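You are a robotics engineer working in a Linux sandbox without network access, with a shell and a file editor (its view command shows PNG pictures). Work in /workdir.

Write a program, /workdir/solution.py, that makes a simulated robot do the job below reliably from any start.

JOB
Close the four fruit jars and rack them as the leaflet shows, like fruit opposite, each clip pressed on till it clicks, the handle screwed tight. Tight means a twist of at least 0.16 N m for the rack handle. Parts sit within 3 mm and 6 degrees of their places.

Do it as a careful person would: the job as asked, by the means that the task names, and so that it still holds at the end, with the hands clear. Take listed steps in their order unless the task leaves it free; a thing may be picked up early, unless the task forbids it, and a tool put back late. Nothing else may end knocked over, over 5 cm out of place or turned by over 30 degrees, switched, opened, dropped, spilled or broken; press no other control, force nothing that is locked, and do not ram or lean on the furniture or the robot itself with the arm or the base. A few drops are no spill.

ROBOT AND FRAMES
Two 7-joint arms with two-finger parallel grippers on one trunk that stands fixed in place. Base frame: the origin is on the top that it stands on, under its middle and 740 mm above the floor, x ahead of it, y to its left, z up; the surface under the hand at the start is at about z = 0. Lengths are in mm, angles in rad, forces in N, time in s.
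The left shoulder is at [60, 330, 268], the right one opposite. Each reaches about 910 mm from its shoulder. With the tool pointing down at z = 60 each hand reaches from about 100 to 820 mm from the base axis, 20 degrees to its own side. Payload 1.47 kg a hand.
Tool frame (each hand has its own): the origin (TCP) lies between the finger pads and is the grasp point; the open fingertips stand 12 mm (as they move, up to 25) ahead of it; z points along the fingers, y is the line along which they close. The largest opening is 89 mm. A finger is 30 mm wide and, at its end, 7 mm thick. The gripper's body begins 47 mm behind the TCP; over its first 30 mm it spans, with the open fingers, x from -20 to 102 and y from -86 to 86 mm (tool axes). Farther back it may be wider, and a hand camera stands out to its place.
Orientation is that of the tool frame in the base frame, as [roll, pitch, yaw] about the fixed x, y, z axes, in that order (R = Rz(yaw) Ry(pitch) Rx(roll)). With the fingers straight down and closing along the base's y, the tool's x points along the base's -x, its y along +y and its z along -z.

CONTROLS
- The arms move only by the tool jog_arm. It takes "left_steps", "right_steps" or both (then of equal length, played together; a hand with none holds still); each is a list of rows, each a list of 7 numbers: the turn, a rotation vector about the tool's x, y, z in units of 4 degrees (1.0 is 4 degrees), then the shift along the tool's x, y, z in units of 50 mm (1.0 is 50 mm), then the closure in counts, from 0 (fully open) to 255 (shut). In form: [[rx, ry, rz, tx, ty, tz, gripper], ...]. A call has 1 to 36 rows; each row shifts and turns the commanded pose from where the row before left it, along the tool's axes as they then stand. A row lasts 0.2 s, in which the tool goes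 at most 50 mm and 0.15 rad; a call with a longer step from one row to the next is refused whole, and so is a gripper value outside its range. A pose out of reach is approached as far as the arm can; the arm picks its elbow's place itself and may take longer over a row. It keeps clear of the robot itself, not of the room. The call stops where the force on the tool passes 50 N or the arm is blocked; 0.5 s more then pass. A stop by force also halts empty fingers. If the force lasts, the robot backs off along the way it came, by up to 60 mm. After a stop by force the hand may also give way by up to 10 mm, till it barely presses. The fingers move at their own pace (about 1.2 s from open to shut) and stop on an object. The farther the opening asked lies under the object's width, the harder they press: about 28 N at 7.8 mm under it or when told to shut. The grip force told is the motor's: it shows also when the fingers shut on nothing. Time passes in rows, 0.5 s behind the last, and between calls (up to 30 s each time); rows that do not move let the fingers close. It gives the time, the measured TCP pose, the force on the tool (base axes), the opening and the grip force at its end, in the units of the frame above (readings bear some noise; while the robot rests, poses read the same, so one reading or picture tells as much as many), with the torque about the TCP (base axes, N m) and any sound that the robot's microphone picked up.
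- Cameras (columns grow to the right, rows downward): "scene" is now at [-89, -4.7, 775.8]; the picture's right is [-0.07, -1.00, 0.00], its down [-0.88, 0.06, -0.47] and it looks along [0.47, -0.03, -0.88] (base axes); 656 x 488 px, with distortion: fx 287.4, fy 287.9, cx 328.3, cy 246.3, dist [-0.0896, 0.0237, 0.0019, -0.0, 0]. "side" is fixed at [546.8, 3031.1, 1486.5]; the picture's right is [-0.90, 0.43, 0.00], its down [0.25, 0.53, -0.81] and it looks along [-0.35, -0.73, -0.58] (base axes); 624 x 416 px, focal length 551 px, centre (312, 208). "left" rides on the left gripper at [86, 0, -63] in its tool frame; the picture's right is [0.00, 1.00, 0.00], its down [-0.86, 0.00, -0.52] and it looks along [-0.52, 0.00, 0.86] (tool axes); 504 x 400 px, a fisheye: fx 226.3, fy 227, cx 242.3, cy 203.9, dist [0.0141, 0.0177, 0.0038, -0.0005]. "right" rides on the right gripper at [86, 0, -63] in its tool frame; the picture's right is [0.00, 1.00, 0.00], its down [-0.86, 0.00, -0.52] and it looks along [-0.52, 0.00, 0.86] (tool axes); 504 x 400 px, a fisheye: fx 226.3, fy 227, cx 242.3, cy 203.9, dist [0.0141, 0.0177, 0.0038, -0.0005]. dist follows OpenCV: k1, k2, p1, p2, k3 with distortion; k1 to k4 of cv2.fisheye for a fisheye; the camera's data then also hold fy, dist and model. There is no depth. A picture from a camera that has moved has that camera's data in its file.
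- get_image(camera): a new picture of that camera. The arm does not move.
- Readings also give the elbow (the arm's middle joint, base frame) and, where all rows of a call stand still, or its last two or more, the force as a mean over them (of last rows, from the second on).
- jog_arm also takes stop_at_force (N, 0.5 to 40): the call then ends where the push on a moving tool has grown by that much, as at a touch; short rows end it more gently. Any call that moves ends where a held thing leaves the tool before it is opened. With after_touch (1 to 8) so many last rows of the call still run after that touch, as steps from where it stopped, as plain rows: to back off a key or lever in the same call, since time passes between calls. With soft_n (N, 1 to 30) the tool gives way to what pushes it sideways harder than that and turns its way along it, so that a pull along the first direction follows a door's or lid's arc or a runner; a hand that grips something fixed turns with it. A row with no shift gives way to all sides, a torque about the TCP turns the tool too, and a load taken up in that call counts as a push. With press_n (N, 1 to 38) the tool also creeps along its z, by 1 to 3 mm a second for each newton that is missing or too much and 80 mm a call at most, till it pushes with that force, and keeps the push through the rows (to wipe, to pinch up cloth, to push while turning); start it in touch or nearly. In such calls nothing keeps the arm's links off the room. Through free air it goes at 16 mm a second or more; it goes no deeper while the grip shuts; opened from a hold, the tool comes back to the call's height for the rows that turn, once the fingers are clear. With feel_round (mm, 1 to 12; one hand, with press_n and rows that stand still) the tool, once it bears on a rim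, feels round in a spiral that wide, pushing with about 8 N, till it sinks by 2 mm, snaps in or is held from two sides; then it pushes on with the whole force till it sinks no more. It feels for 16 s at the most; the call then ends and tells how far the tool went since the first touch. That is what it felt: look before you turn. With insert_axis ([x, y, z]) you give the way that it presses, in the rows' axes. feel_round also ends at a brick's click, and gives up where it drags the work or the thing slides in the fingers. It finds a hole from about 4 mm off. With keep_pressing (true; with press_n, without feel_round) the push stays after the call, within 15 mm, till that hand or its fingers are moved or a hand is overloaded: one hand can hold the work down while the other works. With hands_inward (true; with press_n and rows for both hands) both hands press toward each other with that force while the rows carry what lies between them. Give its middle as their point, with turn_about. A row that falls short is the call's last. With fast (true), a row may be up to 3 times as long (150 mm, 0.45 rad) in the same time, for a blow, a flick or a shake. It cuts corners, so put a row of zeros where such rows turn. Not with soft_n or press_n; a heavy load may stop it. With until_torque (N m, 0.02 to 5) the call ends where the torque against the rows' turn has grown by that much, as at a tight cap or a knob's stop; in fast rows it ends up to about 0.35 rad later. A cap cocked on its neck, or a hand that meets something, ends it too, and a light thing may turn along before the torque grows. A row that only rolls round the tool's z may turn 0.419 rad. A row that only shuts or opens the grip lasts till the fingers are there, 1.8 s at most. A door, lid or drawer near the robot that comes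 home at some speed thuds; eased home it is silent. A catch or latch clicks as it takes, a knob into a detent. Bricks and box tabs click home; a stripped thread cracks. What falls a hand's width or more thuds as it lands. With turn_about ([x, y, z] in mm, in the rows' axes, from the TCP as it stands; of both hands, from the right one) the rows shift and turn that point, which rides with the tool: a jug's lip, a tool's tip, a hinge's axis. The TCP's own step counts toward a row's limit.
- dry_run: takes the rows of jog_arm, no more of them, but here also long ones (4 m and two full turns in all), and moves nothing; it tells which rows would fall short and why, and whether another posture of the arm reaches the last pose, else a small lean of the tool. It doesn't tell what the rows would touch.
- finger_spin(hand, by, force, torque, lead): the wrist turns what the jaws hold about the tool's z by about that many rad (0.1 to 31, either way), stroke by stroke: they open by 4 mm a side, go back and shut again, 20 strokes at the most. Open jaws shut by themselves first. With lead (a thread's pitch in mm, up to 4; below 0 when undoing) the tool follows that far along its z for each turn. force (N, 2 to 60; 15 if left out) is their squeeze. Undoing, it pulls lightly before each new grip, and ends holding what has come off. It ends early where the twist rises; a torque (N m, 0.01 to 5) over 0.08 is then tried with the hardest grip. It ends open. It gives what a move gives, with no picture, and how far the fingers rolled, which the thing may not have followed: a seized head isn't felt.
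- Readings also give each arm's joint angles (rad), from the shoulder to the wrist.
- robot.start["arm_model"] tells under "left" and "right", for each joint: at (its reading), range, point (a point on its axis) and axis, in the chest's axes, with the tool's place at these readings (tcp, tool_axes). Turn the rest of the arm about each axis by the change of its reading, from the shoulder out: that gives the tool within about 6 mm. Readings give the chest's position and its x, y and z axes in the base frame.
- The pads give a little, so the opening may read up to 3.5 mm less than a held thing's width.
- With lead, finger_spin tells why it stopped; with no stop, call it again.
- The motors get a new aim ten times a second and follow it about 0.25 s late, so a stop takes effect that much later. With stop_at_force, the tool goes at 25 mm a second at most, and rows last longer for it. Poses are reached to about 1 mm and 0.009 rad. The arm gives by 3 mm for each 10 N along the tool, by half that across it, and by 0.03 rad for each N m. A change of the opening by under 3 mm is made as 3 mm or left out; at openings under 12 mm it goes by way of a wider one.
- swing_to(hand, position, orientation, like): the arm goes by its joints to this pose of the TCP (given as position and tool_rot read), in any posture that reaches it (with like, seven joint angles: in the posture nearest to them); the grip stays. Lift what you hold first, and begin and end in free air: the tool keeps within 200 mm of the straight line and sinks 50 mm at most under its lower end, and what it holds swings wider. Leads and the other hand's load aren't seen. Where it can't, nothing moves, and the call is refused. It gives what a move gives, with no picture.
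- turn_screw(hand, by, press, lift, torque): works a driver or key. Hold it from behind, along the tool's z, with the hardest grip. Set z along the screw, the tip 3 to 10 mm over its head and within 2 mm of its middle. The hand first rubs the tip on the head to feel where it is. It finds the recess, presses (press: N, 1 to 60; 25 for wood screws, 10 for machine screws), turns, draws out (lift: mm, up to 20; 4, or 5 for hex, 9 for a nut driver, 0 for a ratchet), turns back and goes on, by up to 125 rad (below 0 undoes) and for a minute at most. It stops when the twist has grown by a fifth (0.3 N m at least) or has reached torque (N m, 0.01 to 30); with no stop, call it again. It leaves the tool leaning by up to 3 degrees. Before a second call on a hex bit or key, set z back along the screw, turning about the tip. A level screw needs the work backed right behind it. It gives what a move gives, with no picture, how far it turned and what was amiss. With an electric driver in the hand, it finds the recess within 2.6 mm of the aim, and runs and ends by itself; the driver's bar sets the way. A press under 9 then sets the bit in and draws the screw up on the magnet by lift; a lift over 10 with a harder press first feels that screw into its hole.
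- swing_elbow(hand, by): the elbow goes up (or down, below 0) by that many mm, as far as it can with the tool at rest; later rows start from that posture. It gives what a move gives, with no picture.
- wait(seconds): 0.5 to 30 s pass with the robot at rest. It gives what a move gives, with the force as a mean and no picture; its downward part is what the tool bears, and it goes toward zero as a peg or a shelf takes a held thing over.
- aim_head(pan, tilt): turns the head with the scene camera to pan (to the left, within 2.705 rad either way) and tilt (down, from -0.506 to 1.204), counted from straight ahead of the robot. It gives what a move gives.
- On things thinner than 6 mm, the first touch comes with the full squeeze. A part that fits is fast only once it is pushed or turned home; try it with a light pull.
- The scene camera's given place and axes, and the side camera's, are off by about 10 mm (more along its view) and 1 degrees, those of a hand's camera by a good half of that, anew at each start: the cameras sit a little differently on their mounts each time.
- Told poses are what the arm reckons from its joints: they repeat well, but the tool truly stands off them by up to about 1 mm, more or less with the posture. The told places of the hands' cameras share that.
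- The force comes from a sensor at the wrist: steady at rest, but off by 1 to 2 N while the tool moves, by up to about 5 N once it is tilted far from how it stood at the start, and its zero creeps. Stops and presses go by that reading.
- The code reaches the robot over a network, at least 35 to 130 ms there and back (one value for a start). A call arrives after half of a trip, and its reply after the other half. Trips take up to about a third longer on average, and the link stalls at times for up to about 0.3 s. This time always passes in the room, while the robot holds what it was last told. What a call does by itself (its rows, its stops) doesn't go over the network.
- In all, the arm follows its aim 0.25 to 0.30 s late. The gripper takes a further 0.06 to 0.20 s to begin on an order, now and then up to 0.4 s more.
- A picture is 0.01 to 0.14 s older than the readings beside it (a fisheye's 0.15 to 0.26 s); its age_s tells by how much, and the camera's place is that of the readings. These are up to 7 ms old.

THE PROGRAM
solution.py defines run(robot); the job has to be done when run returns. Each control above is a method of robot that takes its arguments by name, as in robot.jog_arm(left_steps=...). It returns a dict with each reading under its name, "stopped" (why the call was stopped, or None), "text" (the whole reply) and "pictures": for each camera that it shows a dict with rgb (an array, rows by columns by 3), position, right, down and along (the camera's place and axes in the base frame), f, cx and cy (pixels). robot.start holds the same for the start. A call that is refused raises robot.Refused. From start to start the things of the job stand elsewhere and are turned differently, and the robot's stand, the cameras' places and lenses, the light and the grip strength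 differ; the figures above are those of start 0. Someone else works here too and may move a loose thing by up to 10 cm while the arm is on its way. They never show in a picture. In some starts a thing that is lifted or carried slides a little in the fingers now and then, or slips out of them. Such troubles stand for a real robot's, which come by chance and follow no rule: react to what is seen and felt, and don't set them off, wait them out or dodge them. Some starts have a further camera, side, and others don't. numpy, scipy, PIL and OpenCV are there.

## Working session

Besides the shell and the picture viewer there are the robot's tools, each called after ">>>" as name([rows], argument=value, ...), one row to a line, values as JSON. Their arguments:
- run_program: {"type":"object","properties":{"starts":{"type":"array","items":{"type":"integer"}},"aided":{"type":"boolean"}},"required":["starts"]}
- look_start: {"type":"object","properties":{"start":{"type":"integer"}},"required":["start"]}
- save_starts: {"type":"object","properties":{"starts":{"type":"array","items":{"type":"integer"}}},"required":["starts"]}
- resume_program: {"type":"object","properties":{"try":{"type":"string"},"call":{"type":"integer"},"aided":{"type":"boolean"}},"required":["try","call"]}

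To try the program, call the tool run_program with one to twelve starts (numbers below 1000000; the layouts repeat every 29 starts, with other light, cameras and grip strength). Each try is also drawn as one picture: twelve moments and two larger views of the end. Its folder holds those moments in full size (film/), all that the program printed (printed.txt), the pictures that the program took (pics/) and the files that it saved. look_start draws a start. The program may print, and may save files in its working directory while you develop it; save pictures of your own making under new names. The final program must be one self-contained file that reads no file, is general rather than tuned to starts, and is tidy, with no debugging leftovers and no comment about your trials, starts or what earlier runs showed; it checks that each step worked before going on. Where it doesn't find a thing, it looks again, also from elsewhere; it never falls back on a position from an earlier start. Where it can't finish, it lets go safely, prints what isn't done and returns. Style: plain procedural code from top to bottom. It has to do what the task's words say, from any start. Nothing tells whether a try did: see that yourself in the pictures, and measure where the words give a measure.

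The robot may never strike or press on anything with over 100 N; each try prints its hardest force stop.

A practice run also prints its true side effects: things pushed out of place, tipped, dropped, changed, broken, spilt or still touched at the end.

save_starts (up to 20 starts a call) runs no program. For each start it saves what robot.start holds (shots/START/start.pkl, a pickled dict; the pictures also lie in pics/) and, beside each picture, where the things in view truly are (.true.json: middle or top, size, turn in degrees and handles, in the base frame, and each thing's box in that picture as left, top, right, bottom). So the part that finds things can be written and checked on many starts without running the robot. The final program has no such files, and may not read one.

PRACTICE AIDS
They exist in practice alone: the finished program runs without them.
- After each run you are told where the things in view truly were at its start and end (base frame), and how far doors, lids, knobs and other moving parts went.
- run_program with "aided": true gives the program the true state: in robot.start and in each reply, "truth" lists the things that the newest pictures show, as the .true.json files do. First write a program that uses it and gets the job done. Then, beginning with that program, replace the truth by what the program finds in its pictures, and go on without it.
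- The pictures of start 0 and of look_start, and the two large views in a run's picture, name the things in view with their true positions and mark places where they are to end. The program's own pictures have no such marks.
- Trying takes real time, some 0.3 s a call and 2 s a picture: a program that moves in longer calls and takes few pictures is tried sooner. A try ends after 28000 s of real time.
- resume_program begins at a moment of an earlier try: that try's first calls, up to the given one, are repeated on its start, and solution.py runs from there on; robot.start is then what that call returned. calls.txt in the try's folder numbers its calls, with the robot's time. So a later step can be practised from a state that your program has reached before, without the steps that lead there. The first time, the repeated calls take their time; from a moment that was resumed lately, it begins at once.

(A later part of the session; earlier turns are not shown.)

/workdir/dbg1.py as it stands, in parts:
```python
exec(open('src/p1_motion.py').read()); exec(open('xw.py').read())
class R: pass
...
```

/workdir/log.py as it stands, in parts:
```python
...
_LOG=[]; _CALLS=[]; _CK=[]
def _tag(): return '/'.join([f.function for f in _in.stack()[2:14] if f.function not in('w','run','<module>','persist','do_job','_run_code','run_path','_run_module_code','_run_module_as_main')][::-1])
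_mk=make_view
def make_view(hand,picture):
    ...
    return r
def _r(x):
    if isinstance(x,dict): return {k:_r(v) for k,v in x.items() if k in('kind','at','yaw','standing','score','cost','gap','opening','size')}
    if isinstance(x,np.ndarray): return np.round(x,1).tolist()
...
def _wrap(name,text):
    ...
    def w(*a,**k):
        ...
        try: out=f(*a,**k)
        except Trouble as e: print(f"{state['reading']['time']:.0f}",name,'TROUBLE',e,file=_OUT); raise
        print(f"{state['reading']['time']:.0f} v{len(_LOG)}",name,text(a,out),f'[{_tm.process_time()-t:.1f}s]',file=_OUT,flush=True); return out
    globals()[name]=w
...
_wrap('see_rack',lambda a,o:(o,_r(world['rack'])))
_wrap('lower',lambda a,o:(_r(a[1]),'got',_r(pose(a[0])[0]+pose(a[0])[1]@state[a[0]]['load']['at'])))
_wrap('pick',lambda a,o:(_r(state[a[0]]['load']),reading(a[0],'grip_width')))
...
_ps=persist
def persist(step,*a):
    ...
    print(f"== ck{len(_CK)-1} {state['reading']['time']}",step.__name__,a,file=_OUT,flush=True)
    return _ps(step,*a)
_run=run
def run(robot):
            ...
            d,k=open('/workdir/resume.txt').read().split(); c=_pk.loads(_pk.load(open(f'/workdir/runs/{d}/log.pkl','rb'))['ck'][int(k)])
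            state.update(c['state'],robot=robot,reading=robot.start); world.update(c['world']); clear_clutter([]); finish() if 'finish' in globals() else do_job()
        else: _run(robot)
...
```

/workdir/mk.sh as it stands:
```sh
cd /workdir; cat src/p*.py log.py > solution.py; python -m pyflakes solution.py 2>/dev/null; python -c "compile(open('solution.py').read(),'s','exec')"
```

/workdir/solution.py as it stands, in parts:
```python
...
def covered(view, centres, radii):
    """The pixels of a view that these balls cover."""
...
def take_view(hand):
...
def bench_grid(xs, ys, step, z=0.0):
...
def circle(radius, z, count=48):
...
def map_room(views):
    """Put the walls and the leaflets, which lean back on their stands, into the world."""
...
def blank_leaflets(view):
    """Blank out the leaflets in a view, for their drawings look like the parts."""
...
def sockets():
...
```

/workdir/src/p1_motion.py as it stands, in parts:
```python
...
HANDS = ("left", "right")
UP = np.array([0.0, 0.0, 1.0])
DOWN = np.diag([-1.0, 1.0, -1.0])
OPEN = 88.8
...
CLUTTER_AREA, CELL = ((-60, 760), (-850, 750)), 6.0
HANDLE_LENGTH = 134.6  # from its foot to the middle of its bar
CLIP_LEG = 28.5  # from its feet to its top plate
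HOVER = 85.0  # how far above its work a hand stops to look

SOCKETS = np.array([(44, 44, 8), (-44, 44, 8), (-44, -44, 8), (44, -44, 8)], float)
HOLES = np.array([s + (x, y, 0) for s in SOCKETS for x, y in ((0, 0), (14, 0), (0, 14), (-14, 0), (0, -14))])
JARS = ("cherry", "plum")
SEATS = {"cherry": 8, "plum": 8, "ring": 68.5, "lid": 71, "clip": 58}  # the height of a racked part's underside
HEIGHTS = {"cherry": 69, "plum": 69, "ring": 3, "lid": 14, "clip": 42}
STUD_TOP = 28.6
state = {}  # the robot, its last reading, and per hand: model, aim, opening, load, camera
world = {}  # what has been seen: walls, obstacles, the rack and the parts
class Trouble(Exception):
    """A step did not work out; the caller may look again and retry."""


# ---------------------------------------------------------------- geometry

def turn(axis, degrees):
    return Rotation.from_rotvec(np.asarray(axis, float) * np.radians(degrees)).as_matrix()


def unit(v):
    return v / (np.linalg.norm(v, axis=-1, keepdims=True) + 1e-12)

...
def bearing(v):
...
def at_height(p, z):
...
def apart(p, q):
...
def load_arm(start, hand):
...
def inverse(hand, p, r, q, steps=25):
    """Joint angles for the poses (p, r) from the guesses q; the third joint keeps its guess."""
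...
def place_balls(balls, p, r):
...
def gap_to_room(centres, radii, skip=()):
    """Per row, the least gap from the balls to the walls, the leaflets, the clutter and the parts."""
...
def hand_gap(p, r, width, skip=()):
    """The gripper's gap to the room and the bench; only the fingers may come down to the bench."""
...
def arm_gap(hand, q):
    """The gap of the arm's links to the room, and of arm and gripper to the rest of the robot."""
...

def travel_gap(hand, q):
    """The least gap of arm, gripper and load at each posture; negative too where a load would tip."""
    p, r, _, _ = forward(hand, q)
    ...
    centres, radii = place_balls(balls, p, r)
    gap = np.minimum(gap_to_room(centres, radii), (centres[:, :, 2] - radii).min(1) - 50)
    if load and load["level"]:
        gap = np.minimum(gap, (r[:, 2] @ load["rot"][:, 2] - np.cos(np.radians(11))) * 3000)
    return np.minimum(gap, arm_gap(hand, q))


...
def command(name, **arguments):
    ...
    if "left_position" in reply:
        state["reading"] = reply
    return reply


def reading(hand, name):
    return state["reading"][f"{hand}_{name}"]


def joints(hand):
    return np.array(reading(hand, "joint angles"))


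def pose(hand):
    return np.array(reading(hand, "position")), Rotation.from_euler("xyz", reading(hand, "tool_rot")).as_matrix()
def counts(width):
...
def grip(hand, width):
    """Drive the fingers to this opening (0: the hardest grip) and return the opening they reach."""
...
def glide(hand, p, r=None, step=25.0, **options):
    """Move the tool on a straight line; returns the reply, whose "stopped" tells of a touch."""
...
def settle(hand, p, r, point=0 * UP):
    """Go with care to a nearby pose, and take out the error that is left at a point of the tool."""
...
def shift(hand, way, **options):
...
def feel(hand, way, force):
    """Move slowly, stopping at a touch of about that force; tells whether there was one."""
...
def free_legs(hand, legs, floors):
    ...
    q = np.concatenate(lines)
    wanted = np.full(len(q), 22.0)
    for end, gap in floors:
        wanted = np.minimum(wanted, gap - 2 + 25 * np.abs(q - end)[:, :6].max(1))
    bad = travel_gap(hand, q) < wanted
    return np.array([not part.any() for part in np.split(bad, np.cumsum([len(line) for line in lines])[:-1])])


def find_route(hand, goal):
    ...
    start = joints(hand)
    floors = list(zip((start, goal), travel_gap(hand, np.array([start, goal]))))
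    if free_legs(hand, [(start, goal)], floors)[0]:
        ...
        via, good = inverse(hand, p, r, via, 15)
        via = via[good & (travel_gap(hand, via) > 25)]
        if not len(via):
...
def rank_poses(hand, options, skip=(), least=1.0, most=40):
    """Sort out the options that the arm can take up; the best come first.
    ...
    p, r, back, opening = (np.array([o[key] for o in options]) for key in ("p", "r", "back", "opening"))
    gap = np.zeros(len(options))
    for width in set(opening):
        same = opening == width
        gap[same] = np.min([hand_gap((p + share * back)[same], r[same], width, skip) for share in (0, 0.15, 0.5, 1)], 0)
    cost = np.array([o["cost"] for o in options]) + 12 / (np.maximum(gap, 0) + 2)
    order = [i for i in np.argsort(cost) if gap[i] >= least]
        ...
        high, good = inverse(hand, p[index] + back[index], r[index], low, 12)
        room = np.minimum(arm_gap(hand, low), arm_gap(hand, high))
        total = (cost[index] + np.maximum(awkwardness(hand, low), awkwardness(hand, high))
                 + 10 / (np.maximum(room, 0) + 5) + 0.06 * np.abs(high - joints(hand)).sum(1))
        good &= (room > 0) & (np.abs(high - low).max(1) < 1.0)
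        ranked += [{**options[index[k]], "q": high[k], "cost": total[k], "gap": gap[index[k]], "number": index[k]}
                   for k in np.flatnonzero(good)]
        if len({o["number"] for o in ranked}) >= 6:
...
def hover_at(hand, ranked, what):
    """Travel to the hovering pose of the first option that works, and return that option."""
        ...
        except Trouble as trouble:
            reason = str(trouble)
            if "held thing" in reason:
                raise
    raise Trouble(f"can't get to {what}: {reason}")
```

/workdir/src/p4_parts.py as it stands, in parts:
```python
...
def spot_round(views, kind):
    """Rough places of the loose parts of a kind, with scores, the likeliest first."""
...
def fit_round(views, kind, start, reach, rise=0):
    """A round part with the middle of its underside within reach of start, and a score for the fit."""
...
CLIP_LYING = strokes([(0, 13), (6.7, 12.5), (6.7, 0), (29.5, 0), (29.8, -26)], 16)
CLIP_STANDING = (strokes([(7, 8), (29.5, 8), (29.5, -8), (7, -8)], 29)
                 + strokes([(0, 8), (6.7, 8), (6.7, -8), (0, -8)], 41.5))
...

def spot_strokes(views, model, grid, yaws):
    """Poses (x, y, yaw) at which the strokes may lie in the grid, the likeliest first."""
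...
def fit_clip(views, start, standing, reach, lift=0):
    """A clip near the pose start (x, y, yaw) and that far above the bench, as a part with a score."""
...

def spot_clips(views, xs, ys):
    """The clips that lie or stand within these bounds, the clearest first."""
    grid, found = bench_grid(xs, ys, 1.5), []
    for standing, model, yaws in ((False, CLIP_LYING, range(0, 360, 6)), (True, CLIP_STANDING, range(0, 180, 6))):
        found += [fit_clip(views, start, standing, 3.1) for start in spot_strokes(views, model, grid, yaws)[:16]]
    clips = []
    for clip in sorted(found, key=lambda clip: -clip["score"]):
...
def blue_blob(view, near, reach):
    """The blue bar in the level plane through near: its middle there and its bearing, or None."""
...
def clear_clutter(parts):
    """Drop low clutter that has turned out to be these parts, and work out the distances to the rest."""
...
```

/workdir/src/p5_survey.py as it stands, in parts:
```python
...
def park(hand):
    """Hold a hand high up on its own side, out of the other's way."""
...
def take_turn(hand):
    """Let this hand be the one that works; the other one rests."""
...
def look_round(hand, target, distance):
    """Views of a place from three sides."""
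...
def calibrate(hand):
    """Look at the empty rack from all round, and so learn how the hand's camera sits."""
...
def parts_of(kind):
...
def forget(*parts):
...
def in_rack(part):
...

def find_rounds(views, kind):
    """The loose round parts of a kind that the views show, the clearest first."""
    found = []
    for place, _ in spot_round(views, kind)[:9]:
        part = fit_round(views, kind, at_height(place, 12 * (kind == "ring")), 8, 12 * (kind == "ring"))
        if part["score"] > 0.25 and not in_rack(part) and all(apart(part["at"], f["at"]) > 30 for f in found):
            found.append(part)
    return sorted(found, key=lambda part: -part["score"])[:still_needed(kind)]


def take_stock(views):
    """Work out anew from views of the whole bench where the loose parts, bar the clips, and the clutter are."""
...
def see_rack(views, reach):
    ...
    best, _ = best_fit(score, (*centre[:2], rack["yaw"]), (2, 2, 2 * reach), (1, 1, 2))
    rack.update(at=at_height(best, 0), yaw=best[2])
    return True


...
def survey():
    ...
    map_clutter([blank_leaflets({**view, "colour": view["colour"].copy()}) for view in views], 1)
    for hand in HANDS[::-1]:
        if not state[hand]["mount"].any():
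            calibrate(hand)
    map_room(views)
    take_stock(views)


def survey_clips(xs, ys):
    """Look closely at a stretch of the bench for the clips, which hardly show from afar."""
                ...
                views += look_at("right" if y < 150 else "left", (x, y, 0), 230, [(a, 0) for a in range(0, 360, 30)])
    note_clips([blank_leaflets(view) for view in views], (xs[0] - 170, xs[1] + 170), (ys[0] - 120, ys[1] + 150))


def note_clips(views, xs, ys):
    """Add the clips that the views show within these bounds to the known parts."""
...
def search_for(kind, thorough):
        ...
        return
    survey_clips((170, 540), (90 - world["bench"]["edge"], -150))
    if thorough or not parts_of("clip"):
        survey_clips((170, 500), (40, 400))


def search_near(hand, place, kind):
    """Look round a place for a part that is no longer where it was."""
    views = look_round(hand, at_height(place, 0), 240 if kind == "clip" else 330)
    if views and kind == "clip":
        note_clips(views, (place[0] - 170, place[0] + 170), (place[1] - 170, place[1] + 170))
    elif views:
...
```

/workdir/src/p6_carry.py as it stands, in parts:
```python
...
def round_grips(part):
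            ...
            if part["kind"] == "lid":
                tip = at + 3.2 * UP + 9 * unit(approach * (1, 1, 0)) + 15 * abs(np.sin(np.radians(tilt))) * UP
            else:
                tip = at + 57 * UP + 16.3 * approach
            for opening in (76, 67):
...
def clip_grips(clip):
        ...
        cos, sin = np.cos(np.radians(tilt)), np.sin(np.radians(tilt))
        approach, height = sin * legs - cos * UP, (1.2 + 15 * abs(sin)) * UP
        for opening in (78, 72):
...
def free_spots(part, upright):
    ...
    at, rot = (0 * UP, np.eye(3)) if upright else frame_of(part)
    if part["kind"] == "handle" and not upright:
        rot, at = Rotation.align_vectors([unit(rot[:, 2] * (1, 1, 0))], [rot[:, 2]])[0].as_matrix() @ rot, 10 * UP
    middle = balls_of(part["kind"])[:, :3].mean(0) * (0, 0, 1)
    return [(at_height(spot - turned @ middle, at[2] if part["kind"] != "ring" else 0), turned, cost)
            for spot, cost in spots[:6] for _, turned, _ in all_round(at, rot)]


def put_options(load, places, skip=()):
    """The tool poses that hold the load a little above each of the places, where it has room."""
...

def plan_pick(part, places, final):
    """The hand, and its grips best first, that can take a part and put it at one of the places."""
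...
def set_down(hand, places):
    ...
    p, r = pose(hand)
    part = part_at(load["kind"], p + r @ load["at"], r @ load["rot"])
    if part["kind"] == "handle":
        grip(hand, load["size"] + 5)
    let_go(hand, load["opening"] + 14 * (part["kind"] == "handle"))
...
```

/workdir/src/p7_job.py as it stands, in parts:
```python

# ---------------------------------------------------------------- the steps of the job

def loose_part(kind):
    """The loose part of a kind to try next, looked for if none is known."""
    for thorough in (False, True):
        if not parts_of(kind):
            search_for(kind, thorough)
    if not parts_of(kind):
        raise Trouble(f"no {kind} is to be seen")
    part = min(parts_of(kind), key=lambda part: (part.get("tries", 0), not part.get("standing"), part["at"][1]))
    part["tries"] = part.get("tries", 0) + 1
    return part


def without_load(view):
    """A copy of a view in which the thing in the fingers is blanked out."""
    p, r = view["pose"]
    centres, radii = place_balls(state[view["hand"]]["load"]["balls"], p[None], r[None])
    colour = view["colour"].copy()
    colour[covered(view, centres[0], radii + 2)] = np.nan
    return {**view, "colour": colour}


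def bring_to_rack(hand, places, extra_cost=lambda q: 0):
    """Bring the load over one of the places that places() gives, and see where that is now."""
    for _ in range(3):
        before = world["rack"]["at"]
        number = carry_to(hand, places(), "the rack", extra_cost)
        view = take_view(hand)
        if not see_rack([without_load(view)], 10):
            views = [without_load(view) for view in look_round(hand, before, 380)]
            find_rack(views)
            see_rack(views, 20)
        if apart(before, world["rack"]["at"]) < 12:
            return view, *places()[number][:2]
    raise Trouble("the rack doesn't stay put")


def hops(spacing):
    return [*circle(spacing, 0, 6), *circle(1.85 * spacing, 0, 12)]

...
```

```bash
cd /workdir && cp -r src src_029 && python3 - <<'E'
def sub(p,pairs):
    s=open(p).read()
    for a,b in pairs:
        assert s.count(a)==1,(p,a[:60],s.count(a))
        s=s.replace(a,b)
    open(p,'w').write(s)
sub('src/p1_motion.py',[
('''HOVER = 85.0  # how far above its work a hand stops to look
''','''HOVER = 85.0  # how far above its work a hand stops to look
WITHDRAW = 40.0  # how far open fingers draw back from a part, along their own line
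'''),
('''HEIGHTS = {''','''RESTS = {**SEATS, "ring": 77, "clip": 59.4, "handle": 21.8}  # where that is when the part first bears on something
LEDGES = {"cherry": 11, "plum": 11, "lid": 6.3, "handle": 7.2}  # how much higher it rests beside its place
HEIGHTS = {'''),
('''    """A step did not work out; the caller may look again and retry."""
''','''    """A step did not work out; the caller may look again and retry."""


class Missing(Exception):
    """A part is not at its place or not in the fingers; it has to be looked for."""


def miss(kind, place, reason):
    state["missing"] = (kind, place)
    raise Missing(f"the {kind} {reason}")
'''),
('''        state["reading"] = reply
    return reply
''','''        state["reading"] = reply
    if reply.get("heard"):
        state["heard"] = True
    if "left the tool" in (reply.get("stopped") or "") and state[state["working"]]["load"]:
        lose_load(state["working"])
    return reply


def lose_load(hand):
    load, (p, r) = state[hand]["load"], pose(hand)
    state[hand]["load"] = None
    miss(load["kind"], p + r @ load["at"], "has slipped out of the fingers")
'''),
('''    gap = np.zeros(len(options))
    for width in set(opening):
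        same = opening == width
        gap[same] = np.min([hand_gap((p + share * back)[same], r[same], width, skip) for share in (0, 0.15, 0.5, 1)], 0)
''','''    away, gap = -WITHDRAW * r[:, :, 2], np.zeros(len(options))
    for width in set(opening):
        same = opening == width
        gap[same] = np.min([hand_gap((p + way)[same], r[same], width, skip)
                            for way in (0 * back, 0.15 * back, 0.5 * back, back, away)], 0)
'''),
('''        room = np.minimum(arm_gap(hand, low), arm_gap(hand, high))
''','''        drawn, clear = inverse(hand, p[index] + away[index], r[index], low, 8)
        room = np.min([arm_gap(hand, q) for q in (low, high, drawn)], 0)
'''),
("good &= (room > 0) &","good &= clear & (room > 0) &"),
('''            reason = str(trouble)
            if "held thing" in reason:
                raise
''','''            reason = str(trouble)
'''),
])
sub('src/p4_parts.py',[
('''def spot_strokes(views, model, grid, yaws):''','''def spot_strokes(views, model, grid, yaws):'''),
('''def spot_clips(views, xs, ys):
    """The clips that lie or stand within these bounds, the clearest first."""
    grid, found = bench_grid(xs, ys, 1.5), []
    for standing, model, yaws in ((False, CLIP_LYING, range(0, 360, 6)), (True, CLIP_STANDING, range(0, 180, 6))):
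        found += [fit_clip(views, start, standing, 3.1) for start in spot_strokes(views, model, grid, yaws)[:16]]
''','''def spot_clips(views, xs, ys, lifts):
    """The clips that lie or stand within these bounds and at these heights, the clearest first."""
    found = []
    for lift in lifts:
        for standing, model, yaws in ((False, CLIP_LYING, range(0, 360, 6)), (True, CLIP_STANDING, range(0, 180, 6))):
            starts = spot_strokes(views, model, bench_grid(xs, ys, 1.5, lift), yaws)
            found += [fit_clip(views, start, standing, 3.1, lift) for start in starts[:16]]
'''),
])
sub('src/p5_survey.py',[
('''def find_rounds(views, kind):
    """The loose round parts of a kind that the views show, the clearest first."""
    found = []
    for place, _ in spot_round(views, kind)[:9]:
        part = fit_round(views, kind, at_height(place, 12 * (kind == "ring")), 8, 12 * (kind == "ring"))
''','''def find_rounds(views, kind):
    """The loose round parts of a kind that the views show, the clearest first."""
    found = []
    for place, _ in spot_round(views, kind)[:9]:
        part = fit_round(views, kind, at_height(place, 0), 8)
        raised = fit_round(views, kind, at_height(place, 15), 8, 9)
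        if raised["score"] > part["score"] + (0 if kind == "ring" else 0.1):
            part = raised
'''),
('''    rack.update(at=at_height(best, 0), yaw=best[2])
    return True
''','''    before = np.array([*rack["at"][:2], rack["yaw"]])
    if np.abs(best - before).max() < 3:
        best = (best + before) / 2
    rack.update(at=at_height(best, 0), yaw=best[2])
    return True
'''),
('''    for hand in HANDS[::-1]:
        if not state[hand]["mount"].any():
            calibrate(hand)
    map_room(views)
    take_stock(views)
''','''    for hand in HANDS[::-1]:
        if not state[hand]["mount"].any():
            calibrate(hand)
    map_room(views)
    take_stock(views)
    search_for("clip", False)
'''),
('''def survey_clips(xs, ys):''','''def survey_clips(xs, ys, lifts):'''),
('''    note_clips([blank_leaflets(view) for view in views], (xs[0] - 170, xs[1] + 170), (ys[0] - 120, ys[1] + 150))''',
'''    note_clips([blank_leaflets(view) for view in views], (xs[0] - 170, xs[1] + 170), (ys[0] - 120, ys[1] + 150), lifts)'''),
('''def note_clips(views, xs, ys):''','''def note_clips(views, xs, ys, lifts):'''),
("spot_clips(views, xs, ys):","spot_clips(views, xs, ys, lifts):"),
('''    survey_clips((170, 540), (90 - world["bench"]["edge"], -150))
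    if thorough or not parts_of("clip"):
        survey_clips((170, 500), (40, 400))
''','''    survey_clips((170, 540), (90 - world["bench"]["edge"], -100), (0, 8, 16) if thorough else (0,))
    if thorough:
        survey_clips((170, 500), (80, 400), (0,))
'''),
('''def search_near(hand, place, kind):
    """Look round a place for a part that is no longer where it was."""
    views = look_round(hand, at_height(place, 0), 240 if kind == "clip" else 330)''','''def search_near(kind, place):
    """Look round a place for a part that is no longer where it was."""
    views = look_round(state["working"], at_height(place, 0), 240 if kind == "clip" else 330)'''),
("(place[1] - 170, place[1] + 170))","(place[1] - 170, place[1] + 170), (0, 8, 16))"),
])
s=open('src/p6_carry.py').read()
head=s[:s.index('def plan_pick')]
head=head.replace('''                tip = at + 3.2 * UP + 9''','''                tip = at + 2 * UP + 9''').replace("tip = at + 57 * UP + 16.3 * approach","tip = at + 57 * UP + 22 * approach")
head=head.replace('''        approach, height = sin * legs - cos * UP, (1.2 + 15 * abs(sin)) * UP''','''        approach, height = sin * legs - cos * UP, (1.2 + 15 * abs(sin)) * UP''')
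head=head.replace('''    return [(at_height(spot - turned @ middle, at[2] if part["kind"] != "ring" else 0), turned, cost)
''','''    height = 0 if upright or part.get("standing", True) else 10 if part["kind"] == "handle" else 8
    return [(at_height(spot - turned @ middle, height), turned, cost)
''').replace('''        rot, at = Rotation.align_vectors([unit(rot[:, 2] * (1, 1, 0))], [rot[:, 2]])[0].as_matrix() @ rot, 10 * UP
''','''        rot = Rotation.align_vectors([unit(rot[:, 2] * (1, 1, 0))], [rot[:, 2]])[0].as_matrix() @ rot
''').replace('''    if part["kind"] == "handle" and not upright:
''','''    if part["kind"] == "handle" and not upright and not part["standing"]:
''')
head=head.replace('''def put_options(''','''def rack_places(kind, socket):
    """The places for a part on the stack in a socket, or for the handle on the stud."""
    rack = world["rack"]
    at = at_height(rack["at"] if kind == "handle" else sockets()[socket], RESTS[kind])
    return all_round(at, turn(UP, rack["yaw"] + 90), step={"clip": 180, "handle": 20}.get(kind, 30))


def put_options(''')
open('src/p6_carry.py','w').write(head+'''def plan_pick(part, places, final, ignore=()):
    """The hand, and its grips best first, that can take a part and put it at one of the places."""
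    grips = [option for option in grips_of(part) if option["final"] or not final]
    for option in grips:
        option["cost"] += 4 * sum(np.linalg.norm(option["p"] - p) < 15 and abs(option["r"][:, 1] @ r[:, 1]) > 0.9
                                  for p, r in world["failed grips"])
    skip = [part, *ignore]
    if part["kind"] == "ring":
        skip += parts_of("board") + parts_of("rack") * in_rack(part)
    plans = []
    for hand in sorted(HANDS, key=lambda hand: hand != state["working"]):
        if not state[hand]["mount"].any() or (plans and plans[0][2] < 4):
            continue
        good, puts = [], {}
        for option in rank_poses(hand, grips, skip, part.get("margin", 1.0)):
            if option["number"] not in puts and len(puts) < (4 if good else 12):
                load = as_load(part, option, option["p"], option["r"])
                puts[option["number"]] = rank_poses(hand, put_options(load, places, [part]), [part], most=24)
            if puts.get(option["number"]):
                good.append({**option, "cost": option["cost"] + puts[option["number"]][0]["cost"] / 2})
        if good:
            good.sort(key=lambda option: option["cost"])
            plans.append((hand, good, good[0]["cost"] + (hand != state["working"])))
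    return min(plans, key=lambda plan: plan[2])[:2] if plans else None


def plan_move(part, places):
    """The hand, the grips and the goal for a part's next move; None if there is none.

    A standing part goes straight to its places. One that lies is first stood up on a free spot,
    and one that is hard to get at, or has fallen onto something, is first shifted as it is.
    """
    if part["at"][2] < 4 or part["kind"] in ("ring", "handle"):
        goal = places if part.get("standing", True) else free_spots(part, True)
        plan = plan_pick(part, goal, True)
        if plan:
            return *plan, goal
    goal = free_spots(part, False)
    plan = plan_pick(part, goal, False)
    return plan and (*plan, goal)


# ---------------------------------------------------------------- picking up and setting down

def see_again(view, part):
    """The part as a close view shows it, near where it was thought to be; None if it isn't there."""
    kind = part["kind"]
    if kind == "clip":
        seen = fit_clip([view], (*part["at"][:2], part["yaw"]), part["standing"], 9, part["at"][2])
        return seen if seen["score"] > 0.2 else None
    if kind != "handle":
        seen = fit_round([view], kind, part["at"], 12, 6 * (kind == "ring"))
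        return seen if seen["score"] > 0.25 else None
    bar = blue_blob(view, part["at"], 50)
    if bar is None or apart(bar[0], part["at"]) > 12:
        return None
    if not part["standing"]:
        return part if apart(bar[0], part["at"]) < 4 else None
    foot = fit_round([view], "foot", at_height(bar[0], 0), 4.6)
    yaw = part["yaw"] + (bar[1] - part["yaw"] + 90) % 180 - 90
    return {**part, "at": at_height((foot["at"] if foot["score"] > 0.4 else bar[0]), HANDLE_LENGTH), "yaw": yaw}


def check_grip(hand):
    load, width = state[hand]["load"], reading(hand, "grip_width")
    if width < 3:
        lose_load(hand)
    if abs(width - load["size"]) > 3.5:
        raise Trouble(f"the {load['kind']} sits askew in the fingers")


def aim_at(hand, part, grips):
    """Hover over a part for the first of the grips that can be reached, and fit that grip to a last look."""
    take_turn(hand)
    grip(hand, OPEN if part["kind"] == "handle" else grips[0]["opening"])
    option = hover_at(hand, grips, f"the {part['kind']}")
    seen = see_again(take_view(hand), part)
    if seen is None:
        forget(part)
        miss(part["kind"], part["at"], "isn't where it was")
    old_at, old_rot = frame_of(part)
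    part.update(seen)
    at, rot = frame_of(part)
    p, r = at + rot @ old_rot.T @ (option["p"] - old_at), rot @ old_rot.T @ option["r"]
    if hand_gap(p[None], r[None], option["opening"], [part, *parts_of("board")])[0] < min(option["gap"], 0) - 3:
        raise Trouble(f"the {part['kind']} has moved")
    if state[hand]["opening"] != option["opening"]:
        grip(hand, option["opening"])
    return {**option, "p": p, "r": r}


def pick(hand, part, grips):
    """Take a part and lift it."""
    part["tries"] = part.get("tries", 0) + 1
    option = aim_at(hand, part, grips)
    p, r = option["p"], option["r"]
    state["retreat"] = p + option["back"]
    world["failed grips"].append((p, r))
    glide(hand, p + option["back"], r)
    settle(hand, p - 7 * r[:, 2], r)
    if feel(hand, (12 if option["rests"] else 7) * r[:, 2], 3):
        shift(hand, -0.4 * r[:, 2])
    if (pose(hand)[0] - p) @ r[:, 2] < (-5 if option["rests"] else -3):
        raise Trouble(f"the fingers landed on the {part['kind']}")
    forget(part)
    if abs(grip(hand, 0) - option["size"]) > 3.5:
        grip(hand, option["opening"])
        miss(part["kind"], part["at"], "isn't between the fingers")
    state[hand]["load"] = as_load(part, option, *((p, r) if option["rests"] else pose(hand)))
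    take_view(hand)
    shift(hand, option["back"], step=12.0)
    state["retreat"] = None
    check_grip(hand)
    world["failed grips"].pop()


def carry_to(hand, places, what, extra_cost=lambda q: 0):
    """Bring the load over the best of the places, and return that place's number."""
    ranked = rank_poses(hand, put_options(state[hand]["load"], places))
    option = hover_at(hand, sorted(ranked, key=lambda option: option["cost"] + extra_cost(option["q"])), what)
    check_grip(hand)
    return option["place"]


def touch_down(hand, at, rot, clear):
    """Lower the load from clear above a place until it rests; returns how far above the place that is."""
    load = state[hand]["load"]
    r = rot @ load["rot"].T
    p = at - r @ load["at"]
    glide(hand, at_height(state[hand]["aim"][0], max(state[hand]["aim"][0][2], p[2] + clear)))
    glide(hand, at_height(p, state[hand]["aim"][0][2]), r)
    state["retreat"] = p + HOVER * UP
    settle(hand, p + clear * UP, r, load["at"])
    check_grip(hand)
    if not feel(hand, -(clear + 5) * UP, 2.5):
        raise Trouble(f"the {load['kind']} finds nothing to rest on")
    return pose(hand)[0][2] - p[2]


def take_up_slide(hand, at, rot, high):
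    """Feel on the ledge beside its place how far the load has slid down in the fingers, and allow for that."""
    load, r = state[hand]["load"], state[hand]["aim"][1]
    ledge = LEDGES[load["kind"]]
    slid = touch_down(hand, at + 7 * r[:, 1], rot, high + ledge + 4) - ledge
    if slid > 18:
        raise Trouble(f"something is in the {load['kind']}'s way")
    if slid > 3.5:
        state[hand]["load"] = seated(load, load["at"] - slid * UP @ r, load["rot"])
    return slid > 3.5


def seat_load(hand, at, rot, spacing):
    """Lower the load into its place; where it lands high, try round about, so far apart."""
    kind = state[hand]["load"]["kind"]
    ledge = LEDGES[kind]
    for hop, aside in enumerate([0 * UP, *circle(spacing, 0, 6), *circle(1.85 * spacing, 0, 12)]):
        high = touch_down(hand, at + aside, rot, ledge + (5 if hop else 16))
        if high > (ledge + 3.5 if hop else 2.2) and take_up_slide(hand, at, rot, high):
            high = touch_down(hand, at + aside, rot, ledge + 5)
        if high <= 2.2:
            return
    raise Trouble(f"the {kind} won't go down into its place")


def let_go(hand, opening):
    """Open the fingers and draw them back along their own line."""
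    state[hand]["load"] = state["retreat"] = None
    grip(hand, opening)
    z = state[hand]["aim"][1][:, 2]
    shift(hand, -WITHDRAW * z, step=12.0)
    if z[2] < -0.7:
        shift(hand, (HOVER - WITHDRAW) * UP)


def set_down(hand, places):
    """Put the load on the bench at one of the places; it is a known part again."""
    load = state[hand]["load"]
    at, rot, _ = places[carry_to(hand, places, "a free spot")]
    touch_down(hand, at, rot, 24)
    p, r = pose(hand)
    part = part_at(load["kind"], at_height(p + r @ load["at"], at[2]), r @ load["rot"])
    world["parts"].append(part)
    if part["kind"] == "handle":
        state[hand]["load"] = None
        grip(hand, load["size"] + 5)
    let_go(hand, load["opening"] + 14 * (part["kind"] == "handle"))


def make_room(part):
    """Shift a loose neighbour that keeps the hands from a part; failing that, make do with less room."""
    spots = free_spots(part, False)
    loose = [known for known in world["parts"] if known is not part and known["kind"] not in ("rack", "board")]
    for neighbour in sorted(loose, key=lambda known: apart(known["at"], part["at"]))[:3]:
        if plan_pick(part, spots, False, [neighbour]):
            goal = free_spots(neighbour, False)
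            plan = plan_pick(neighbour, goal, False)
            if plan:
                pick(plan[0], neighbour, plan[1])
                set_down(plan[0], goal)
                return
    part["margin"] = max(part.get("margin", 1.0) - 2.5, -6.5)
    raise Trouble(f"no hand can take the {part['kind']}")


def loose_parts(kind):
    """The loose parts of a kind, in the order to try them; they are looked for if none is known."""
    for thorough in (False, True):
        if not parts_of(kind):
            search_for(kind, thorough)
    if not parts_of(kind):
        raise Trouble(f"no {kind} is to be seen")
    return sorted(parts_of(kind), key=lambda part: (part.get("tries", 0), not part.get("standing"), -part["at"][1]))


def fetch(kind, socket):
    """Pick up a part so that it can be put in its place in the rack; returns the hand that holds it."""
    for _ in range(6):
        parts, places = loose_parts(kind), rack_places(kind, socket)
        for part in parts:
            plan = plan_move(part, places)
            if plan:
                hand, grips, goal = plan
                pick(hand, part, grips)
                if goal is places:
                    return hand
                set_down(hand, goal)
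                break
        else:
            make_room(parts[0])
    raise Trouble(f"the {kind} can't be brought to its place")
''')
open('src/p7_job.py','w').write('''

# ---------------------------------------------------------------- the steps of the job

def without_load(view):
    """A copy of a view in which the thing in the fingers is blanked out."""
    p, r = view["pose"]
    centres, radii = place_balls(state[view["hand"]]["load"]["balls"], p[None], r[None])
    colour = view["colour"].copy()
    colour[covered(view, centres[0], radii + 2)] = np.nan
    return {**view, "colour": colour}


def bring_to_rack(hand, kind, socket, extra_cost=lambda q: 0):
    """Bring the load over its place in the rack, and return that place as it is seen from there."""
    for _ in range(3):
        before = world["rack"]["at"]
        number = carry_to(hand, rack_places(kind, socket), "the rack", extra_cost)
        view = without_load(take_view(hand))
        if not see_rack([view], 10):
            views = [without_load(view) for view in look_round(hand, before, 380)]
            find_rack(views)
            see_rack(views, 20)
        elif apart(before, world["rack"]["at"]) < 6:
            at, rot, _ = rack_places(kind, socket)[number]
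            if kind in ("ring", "lid", "clip"):
                top = world["rack"]["stacks"][socket][-1]
                seen = fit_round([view], top, at_height(at, SEATS[top]), 4.6)
                at = at + 0.75 * at_height(seen["at"] - at, 0) * (seen["score"] > 0.3)
            return at, rot
    raise Trouble("the rack doesn't stay put")


def check_seat(hand, kind, at):
    """See that a round part sits where it was put; if it doesn't, it counts as loose again."""
    def sits(views):
        seen = fit_round(views, kind, at, 6)
        return seen["score"] > (0.25 if kind in JARS else 0.4) and apart(seen["at"], at) < 3.5

    if sits([take_view(hand)]):
        return
    views = look_round(hand, at, 220)
    if not views or sits(views):
        return
    part = fit_round(views, kind, at + 6 * UP, 15, 9)
    if part["score"] < 0.25:
        miss(kind, at, "doesn't show in its place")
    world["parts"].append({**part, "tries": -1})
    raise Trouble(f"the {kind} doesn't sit right")


def add_round(kind, socket):
    """Put a jar into a socket, or a ring or a lid onto the jar in it."""
    hand = fetch(kind, socket)
    at, rot = bring_to_rack(hand, kind, socket)
    if kind != "ring":
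        seat_load(hand, at, rot, 1.6)
    elif touch_down(hand, at, rot, 14) > 5:
        raise Trouble("something is in the ring's way")
    let_go(hand, 17 if kind == "ring" else 72)
    check_seat(hand, kind, at_height(at, SEATS[kind]))
    world["rack"]["stacks"][socket].append(kind)


def press_home(hand):
    """Press down, giving way sideways, until the clip clicks."""
    rest, state["heard"] = np.array(reading(hand, "force")), False
    for _ in range(50):
        push = np.array(reading(hand, "force")) - rest
        stopped = shift(hand, at_height(0.15 * push, -1.5 if push[2] < 38 else -0.7))["stopped"]
        if state["heard"] or stopped or push[2] > 46:
            break
    glide(hand, pose(hand)[0])
    if not state["heard"]:
        raise Trouble("the clip doesn't click")


def add_clip(kind, socket):
    """Press a clip onto the lid in a socket, lying the way the leaflet shows."""
    hand = fetch(kind, socket)
    at, rot = bring_to_rack(hand, kind, socket)
    if not any(touch_down(hand, at + aside * rot[:, 0], rot, 42) < 20 for aside in (0, 2.5, -2.5, 5, -5)):
        raise Trouble("the clip won't go over the lid")
    press_home(hand)
    world["rack"]["stacks"][socket].append(kind)
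    let_go(hand, 30)


def wrist_room(hand, q):
    """How many degrees the tool can still turn clockwise, seen from above, on the wrist alone."""
    arm = state[hand]["arm"]
    return float(np.degrees(2.75 - q[6] * np.sign(arm["axes"][6] @ arm["tool"][:, 2])))


def spin(hand, degrees, step=8.0, **options):
    """Turn the tool clockwise about the handle's axis; tells whether the turn was stopped."""
    (p, r), pivot = state[hand]["aim"], world["pivot"]
    n = int(np.ceil(abs(degrees) / step))
    rows = [[*(-UP @ r * degrees / n / 4).tolist(), 0, 0, 0, counts(state[hand]["opening"])]] * n
    reply = command("jog_arm", **{f"{hand}_steps": rows}, turn_about=(at_height(pivot - p, 0) @ r).tolist(), **options)
    swung = turn(UP, -degrees)
    state[hand]["aim"] = (at_height(pivot + swung @ (p - pivot), pose(hand)[0][2]), swung @ r)
    if reply["stopped"]:
        state[hand]["aim"] = pose(hand)
    return bool(reply["stopped"])


def see_foot(hand):
    """Work out from the place of its foot how the handle leans in the fingers."""
    load, (p, r) = state[hand]["load"], pose(hand)
    foot = fit_round([take_view(hand)], "foot", p + r @ load["at"], 6)
    if foot["score"] > 0.4:
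        at, bar = (foot["at"] - p) @ r, load["at"] + HANDLE_LENGTH * load["rot"][:, 2]
        lean = Rotation.align_vectors([unit(bar * (1, 0, 1) - at)], [load["rot"][:, 2]])[0].as_matrix()
        state[hand]["load"] = seated(load, at, lean @ load["rot"])


def start_handle():
    """Set the handle on the stud in the rack's middle, and turn it until it has taken the thread."""
    hand = fetch("handle", None)
    see_foot(hand)
    at, rot = bring_to_rack(hand, "handle", None, lambda q: abs(wrist_room(hand, q) - 300) / 30)
    seat_load(hand, at, rot, 1.3)
    p, r = state[hand]["aim"]
    world["pivot"] = p + r @ state[hand]["load"]["at"]
    spin(hand, min(280, wrist_room(hand, joints(hand))), press_n=4, until_torque=0.09)
    rest = pose(hand)[0]
    if not feel(hand, 5 * UP, 3):
        raise Trouble("the handle hasn't taken the thread")
    glide(hand, rest)
    state[hand]["load"] = state["retreat"] = None
    world["handle"] = "started"


def screw_down(hand):
    """Turn the handle half a turn at a grip until it is tight."""
    for _ in range(12):
        grip(hand, 86)
        slack, (p, r) = reading(hand, "moment")[2], pose(hand)
        glide(hand, at_height(world["pivot"], p[2]), turn(UP, bearing(-r[:, 0])) @ DOWN)
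        if wrist_room(hand, joints(hand)) < 150:
            spin(hand, -180)
        settle(hand, at_height(world["pivot"], p[2]), state[hand]["aim"][1])
        if abs(grip(hand, 0) - 18.4) > 3.5:
            world["handle"] = "loose"
            let_go(hand, 86)
            miss("handle", world["pivot"], "has come off the stud")
        if spin(hand, min(180, wrist_room(hand, joints(hand))), 5.0, press_n=4, until_torque=0.09):
            for _ in range(14):
                spin(hand, 3, press_n=6)
                if reading(hand, "moment")[2] - slack >= 0.24:
                    return
    raise Trouble("the handle doesn't come tight")


def add_handle():
    if world["handle"] == "loose":
        start_handle()
    hand = state["working"]
    screw_down(hand)
    world["handle"] = "tight"
    p, r = pose(hand)
    world["parts"].append(part_at("handle", at_height(p, 17), turn(UP, bearing(r[:, 0]))))
    let_go(hand, 60)


# ---------------------------------------------------------------- the job

def recover():
    """Get the working hand free and empty, with what it held set down, and look for what is missing."""
    hand = state["working"]
    state[hand]["aim"] = pose(hand)
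    if state["retreat"] is not None:
        retreat, state["retreat"] = state["retreat"], None
        glide(hand, retreat, step=12.0)
    load = state[hand]["load"]
    if load:
        p, r = pose(hand)
        set_down(hand, free_spots(part_at(load["kind"], p + r @ load["at"], r @ load["rot"]), False))
    if state["missing"]:
        missing, state["missing"] = state["missing"], None
        grip(hand, OPEN)
        search_near(*missing)


def persist(step, *arguments):
    """Do a step, starting it over when something goes wrong; tells whether it got done."""
    for attempt in range(9):
        try:
            if attempt:
                recover()
            step(*arguments)
            return True
        except (Trouble, Missing) as trouble:
            print(f"Starting a step over: {trouble}.")
    return False


def begin(robot):
    """Take over the robot's state, and get a first idea of the room from the pictures at the start."""
    state.update(robot=robot, reading=robot.start, working=None, retreat=None, missing=None, heard=False)
    for hand in HANDS:
        state[hand] = {"arm": load_arm(robot.start, hand), "aim": pose(hand), "rest": joints(hand),
                       "opening": OPEN, "load": None, "mount": np.zeros(6)}
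    map_room([make_view(hand, robot.start["pictures"][hand]) for hand in HANDS])
    rack = {"kind": "rack", "at": np.array([300.0, -150, 0]), "yaw": 0.0, "stacks": [[], [], [], []]}
    world.update({"rack": rack, "parts": [rack], "handle": "loose", "failed grips": [],
                  "heights": np.full(bench_grid(*CLUTTER_AREA, CELL).shape[:2], 150.0)})
    clear_clutter([])


def assemble():
    """Work through the leaflet's steps, up to one that can't be done."""
    for layer, kinds in enumerate(LAYERS):
        for socket, kind in enumerate(kinds):
            if len(world["rack"]["stacks"][socket]) == layer:
                if not persist(add_clip if kind == "clip" else add_round, kind, socket):
                    return
    persist(add_handle)


def stand_down():
    """Put down whatever is still held, open the fingers and take the hand clear."""
    hand = state["working"]
    state["missing"] = None
    if not persist(recover) and state[hand]["load"]:
        for _ in range(8):
            if feel(hand, -70 * UP, 3):
                break
    if state[hand]["load"] or world["handle"] == "started":
        let_go(hand, 80)
    park(hand)


def run(robot):
    begin(robot)
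    if persist(survey):
        assemble()
    persist(stand_down)
    for layer, kinds in enumerate(LAYERS):
        for kind, stack in zip(kinds, world["rack"]["stacks"]):
            if len(stack) <= layer:
                print(f"Not done: a {kind}{' jar' * (kind in JARS)} is not in its place.")
    if world["handle"] != "tight":
        print("Not done: the handle is not screwed tight.")
''')
sub('src/p1_motion.py',[('''JARS = ("cherry", "plum")
''','''JARS = ("cherry", "plum")
LAYERS = (JARS * 2, ("ring",) * 4, ("lid",) * 4, ("clip",) * 4)  # what goes onto the four sockets, in this order
''')])
sub('log.py',[
("_wrap('lower',lambda a,o:(_r(a[1]),'got',_r(pose(a[0])[0]+pose(a[0])[1]@state[a[0]]['load']['at'])))","_wrap('touch_down',lambda a,o:(_r(a[1]),'high',_r(o)))\n_wrap('fit_board',lambda a,o:_r(o))\n_wrap('check_seat',lambda a,o:'')\n_wrap('search_near',lambda a,o:(_r(a[1]),[_r(p) for p in parts_of(a[0])]))\n_wrap('make_room',lambda a,o:_r(a[0]))\n_wrap('spin',lambda a,o:(_r(a[1]),o,'Mz',reading(a[0],'moment')[2],'z',_r(pose(a[0])[0][2]),'F',reading(a[0],'force')))"),
("finish() if 'finish' in globals() else do_job()","finish() if 'finish' in globals() else (assemble(),persist(stand_down))"),
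("'persist','do_job'","'persist','assemble'"),
("except Trouble as e: print(","except (Trouble,Missing) as e: print("),
("def _r(x):\n","def _b(x): return str(x).replace(\"'\",'').replace('kind: ','').replace('at: ','').replace(',','').replace('score: ','s').replace('standing: ','')\ndef _r(x):\n"),
("name,text(a,out),","name,_b(text(a,out)),"),
("    return _ps(step,*a)","    def traced(*b):\n        try: return step(*b)\n        except (Trouble,Missing) as e: print(f\"{state['reading']['time']:.0f} RETRY\",e,file=_OUT,flush=True); raise\n    return _ps(traced,*a)"),
])
E
sh mk.sh && python3 -c "import solution" && python3 -m pyflakes solution.py 2>&1 | head; rm -f trace.txt
```

```text
python3.13: No module named pyflakes
```

```bash
cd /workdir && cat > sub.py <<'E'
def sub(p,pairs):
    s=open(p).read()
    for a,b in pairs:
        assert s.count(a)==1,(p,a[:70],s.count(a))
        s=s.replace(a,b)
    open(p,'w').write(s)
E
python3 - <<'E'
from sub import sub
sub('src/p1_motion.py',[
('''def travel_gap(hand, q):
    """The least gap of arm, gripper and load at each posture; negative too where a load would tip."""''',
'''def travel_gaps(hand, q):
    """Per posture, the gaps of gripper and load to the room and the bench, the arm's gap, and one for tipping."""'''),
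('''    gap = np.minimum(gap_to_room(centres, radii), (centres[:, :, 2] - radii).min(1) - 50)
    if load and load["level"]:
        gap = np.minimum(gap, (r[:, 2] @ load["rot"][:, 2] - np.cos(np.radians(11))) * 3000)
    return np.minimum(gap, arm_gap(hand, q))
''','''    upright = r[:, 2] @ load["rot"][:, 2] if load and load["level"] else np.ones(len(q))
    return np.c_[gap_to_room(centres, radii), (centres[:, :, 2] - radii).min(1) - 50, arm_gap(hand, q),
                 (upright - np.cos(np.radians(11))) * 3000]
'''),
('''    wanted = np.full(len(q), 22.0)
    for end, gap in floors:
        wanted = np.minimum(wanted, gap - 2 + 25 * np.abs(q - end)[:, :6].max(1))
    bad = travel_gap(hand, q) < wanted
''','''    wanted = 22.0
    for end, gaps in floors:
        wanted = np.minimum(wanted, gaps - 2 + 25 * np.abs(q - end)[:, :6].max(1, keepdims=True))
    bad = (travel_gaps(hand, q) < wanted).any(1)
'''),
("travel_gap(hand, np.array([start, goal]))","travel_gaps(hand, np.array([start, goal]))"),
("(travel_gap(hand, via) > 25)","(travel_gaps(hand, via).min(1) > 25)"),
('''"gap": gap[index[k]], "number": index[k]}
''','''"number": index[k], "skip": skip}
'''),
])
sub('src/p6_carry.py',[
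('''    if hand_gap(p[None], r[None], option["opening"], [part, *parts_of("board")])[0] < min(option["gap"], 0) - 3:''',
'''    if hand_gap(p[None], r[None], option["opening"], option["skip"])[0] < part.get("margin", 1.0) - 3:'''),
('''    if z[2] < -0.7:
        shift(hand, (HOVER - WITHDRAW) * UP)
''','''    shift(hand, (HOVER + WITHDRAW * z[2]) * UP)
'''),
('''"""Open the fingers and draw them back along their own line."""''','''"""Open the fingers, draw them back along their own line, and rise."""'''),
])
sub('src/p7_job.py',[
('''        set_down(hand, free_spots(part_at(load["kind"], p + r @ load["at"], r @ load["rot"]), False))
''','''        part = part_at(load["kind"], p + r @ load["at"], r @ load["rot"])
        set_down(hand, free_spots(part, part["standing"]))
'''),
('''    seat_load(hand, at, rot, 1.3)
''','''    hanging = reading(hand, "force")[2]
    seat_load(hand, at, rot, 1.3)
'''),
('''    rest = pose(hand)[0]
    if not feel(hand, 5 * UP, 3):
        raise Trouble("the handle hasn't taken the thread")
    glide(hand, rest)
''','''    rest = state[hand]["aim"][0]
    if not any(shift(hand, UP)[f"{hand}_force"][2] < hanging - 3.5 for _ in range(6)):
        raise Trouble("the handle hasn't taken the thread")
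    glide(hand, rest)
'''),
])
E
sh mk.sh && python3 -c "import solution"; rm -f trace.txt
```

```text
(no output)
```

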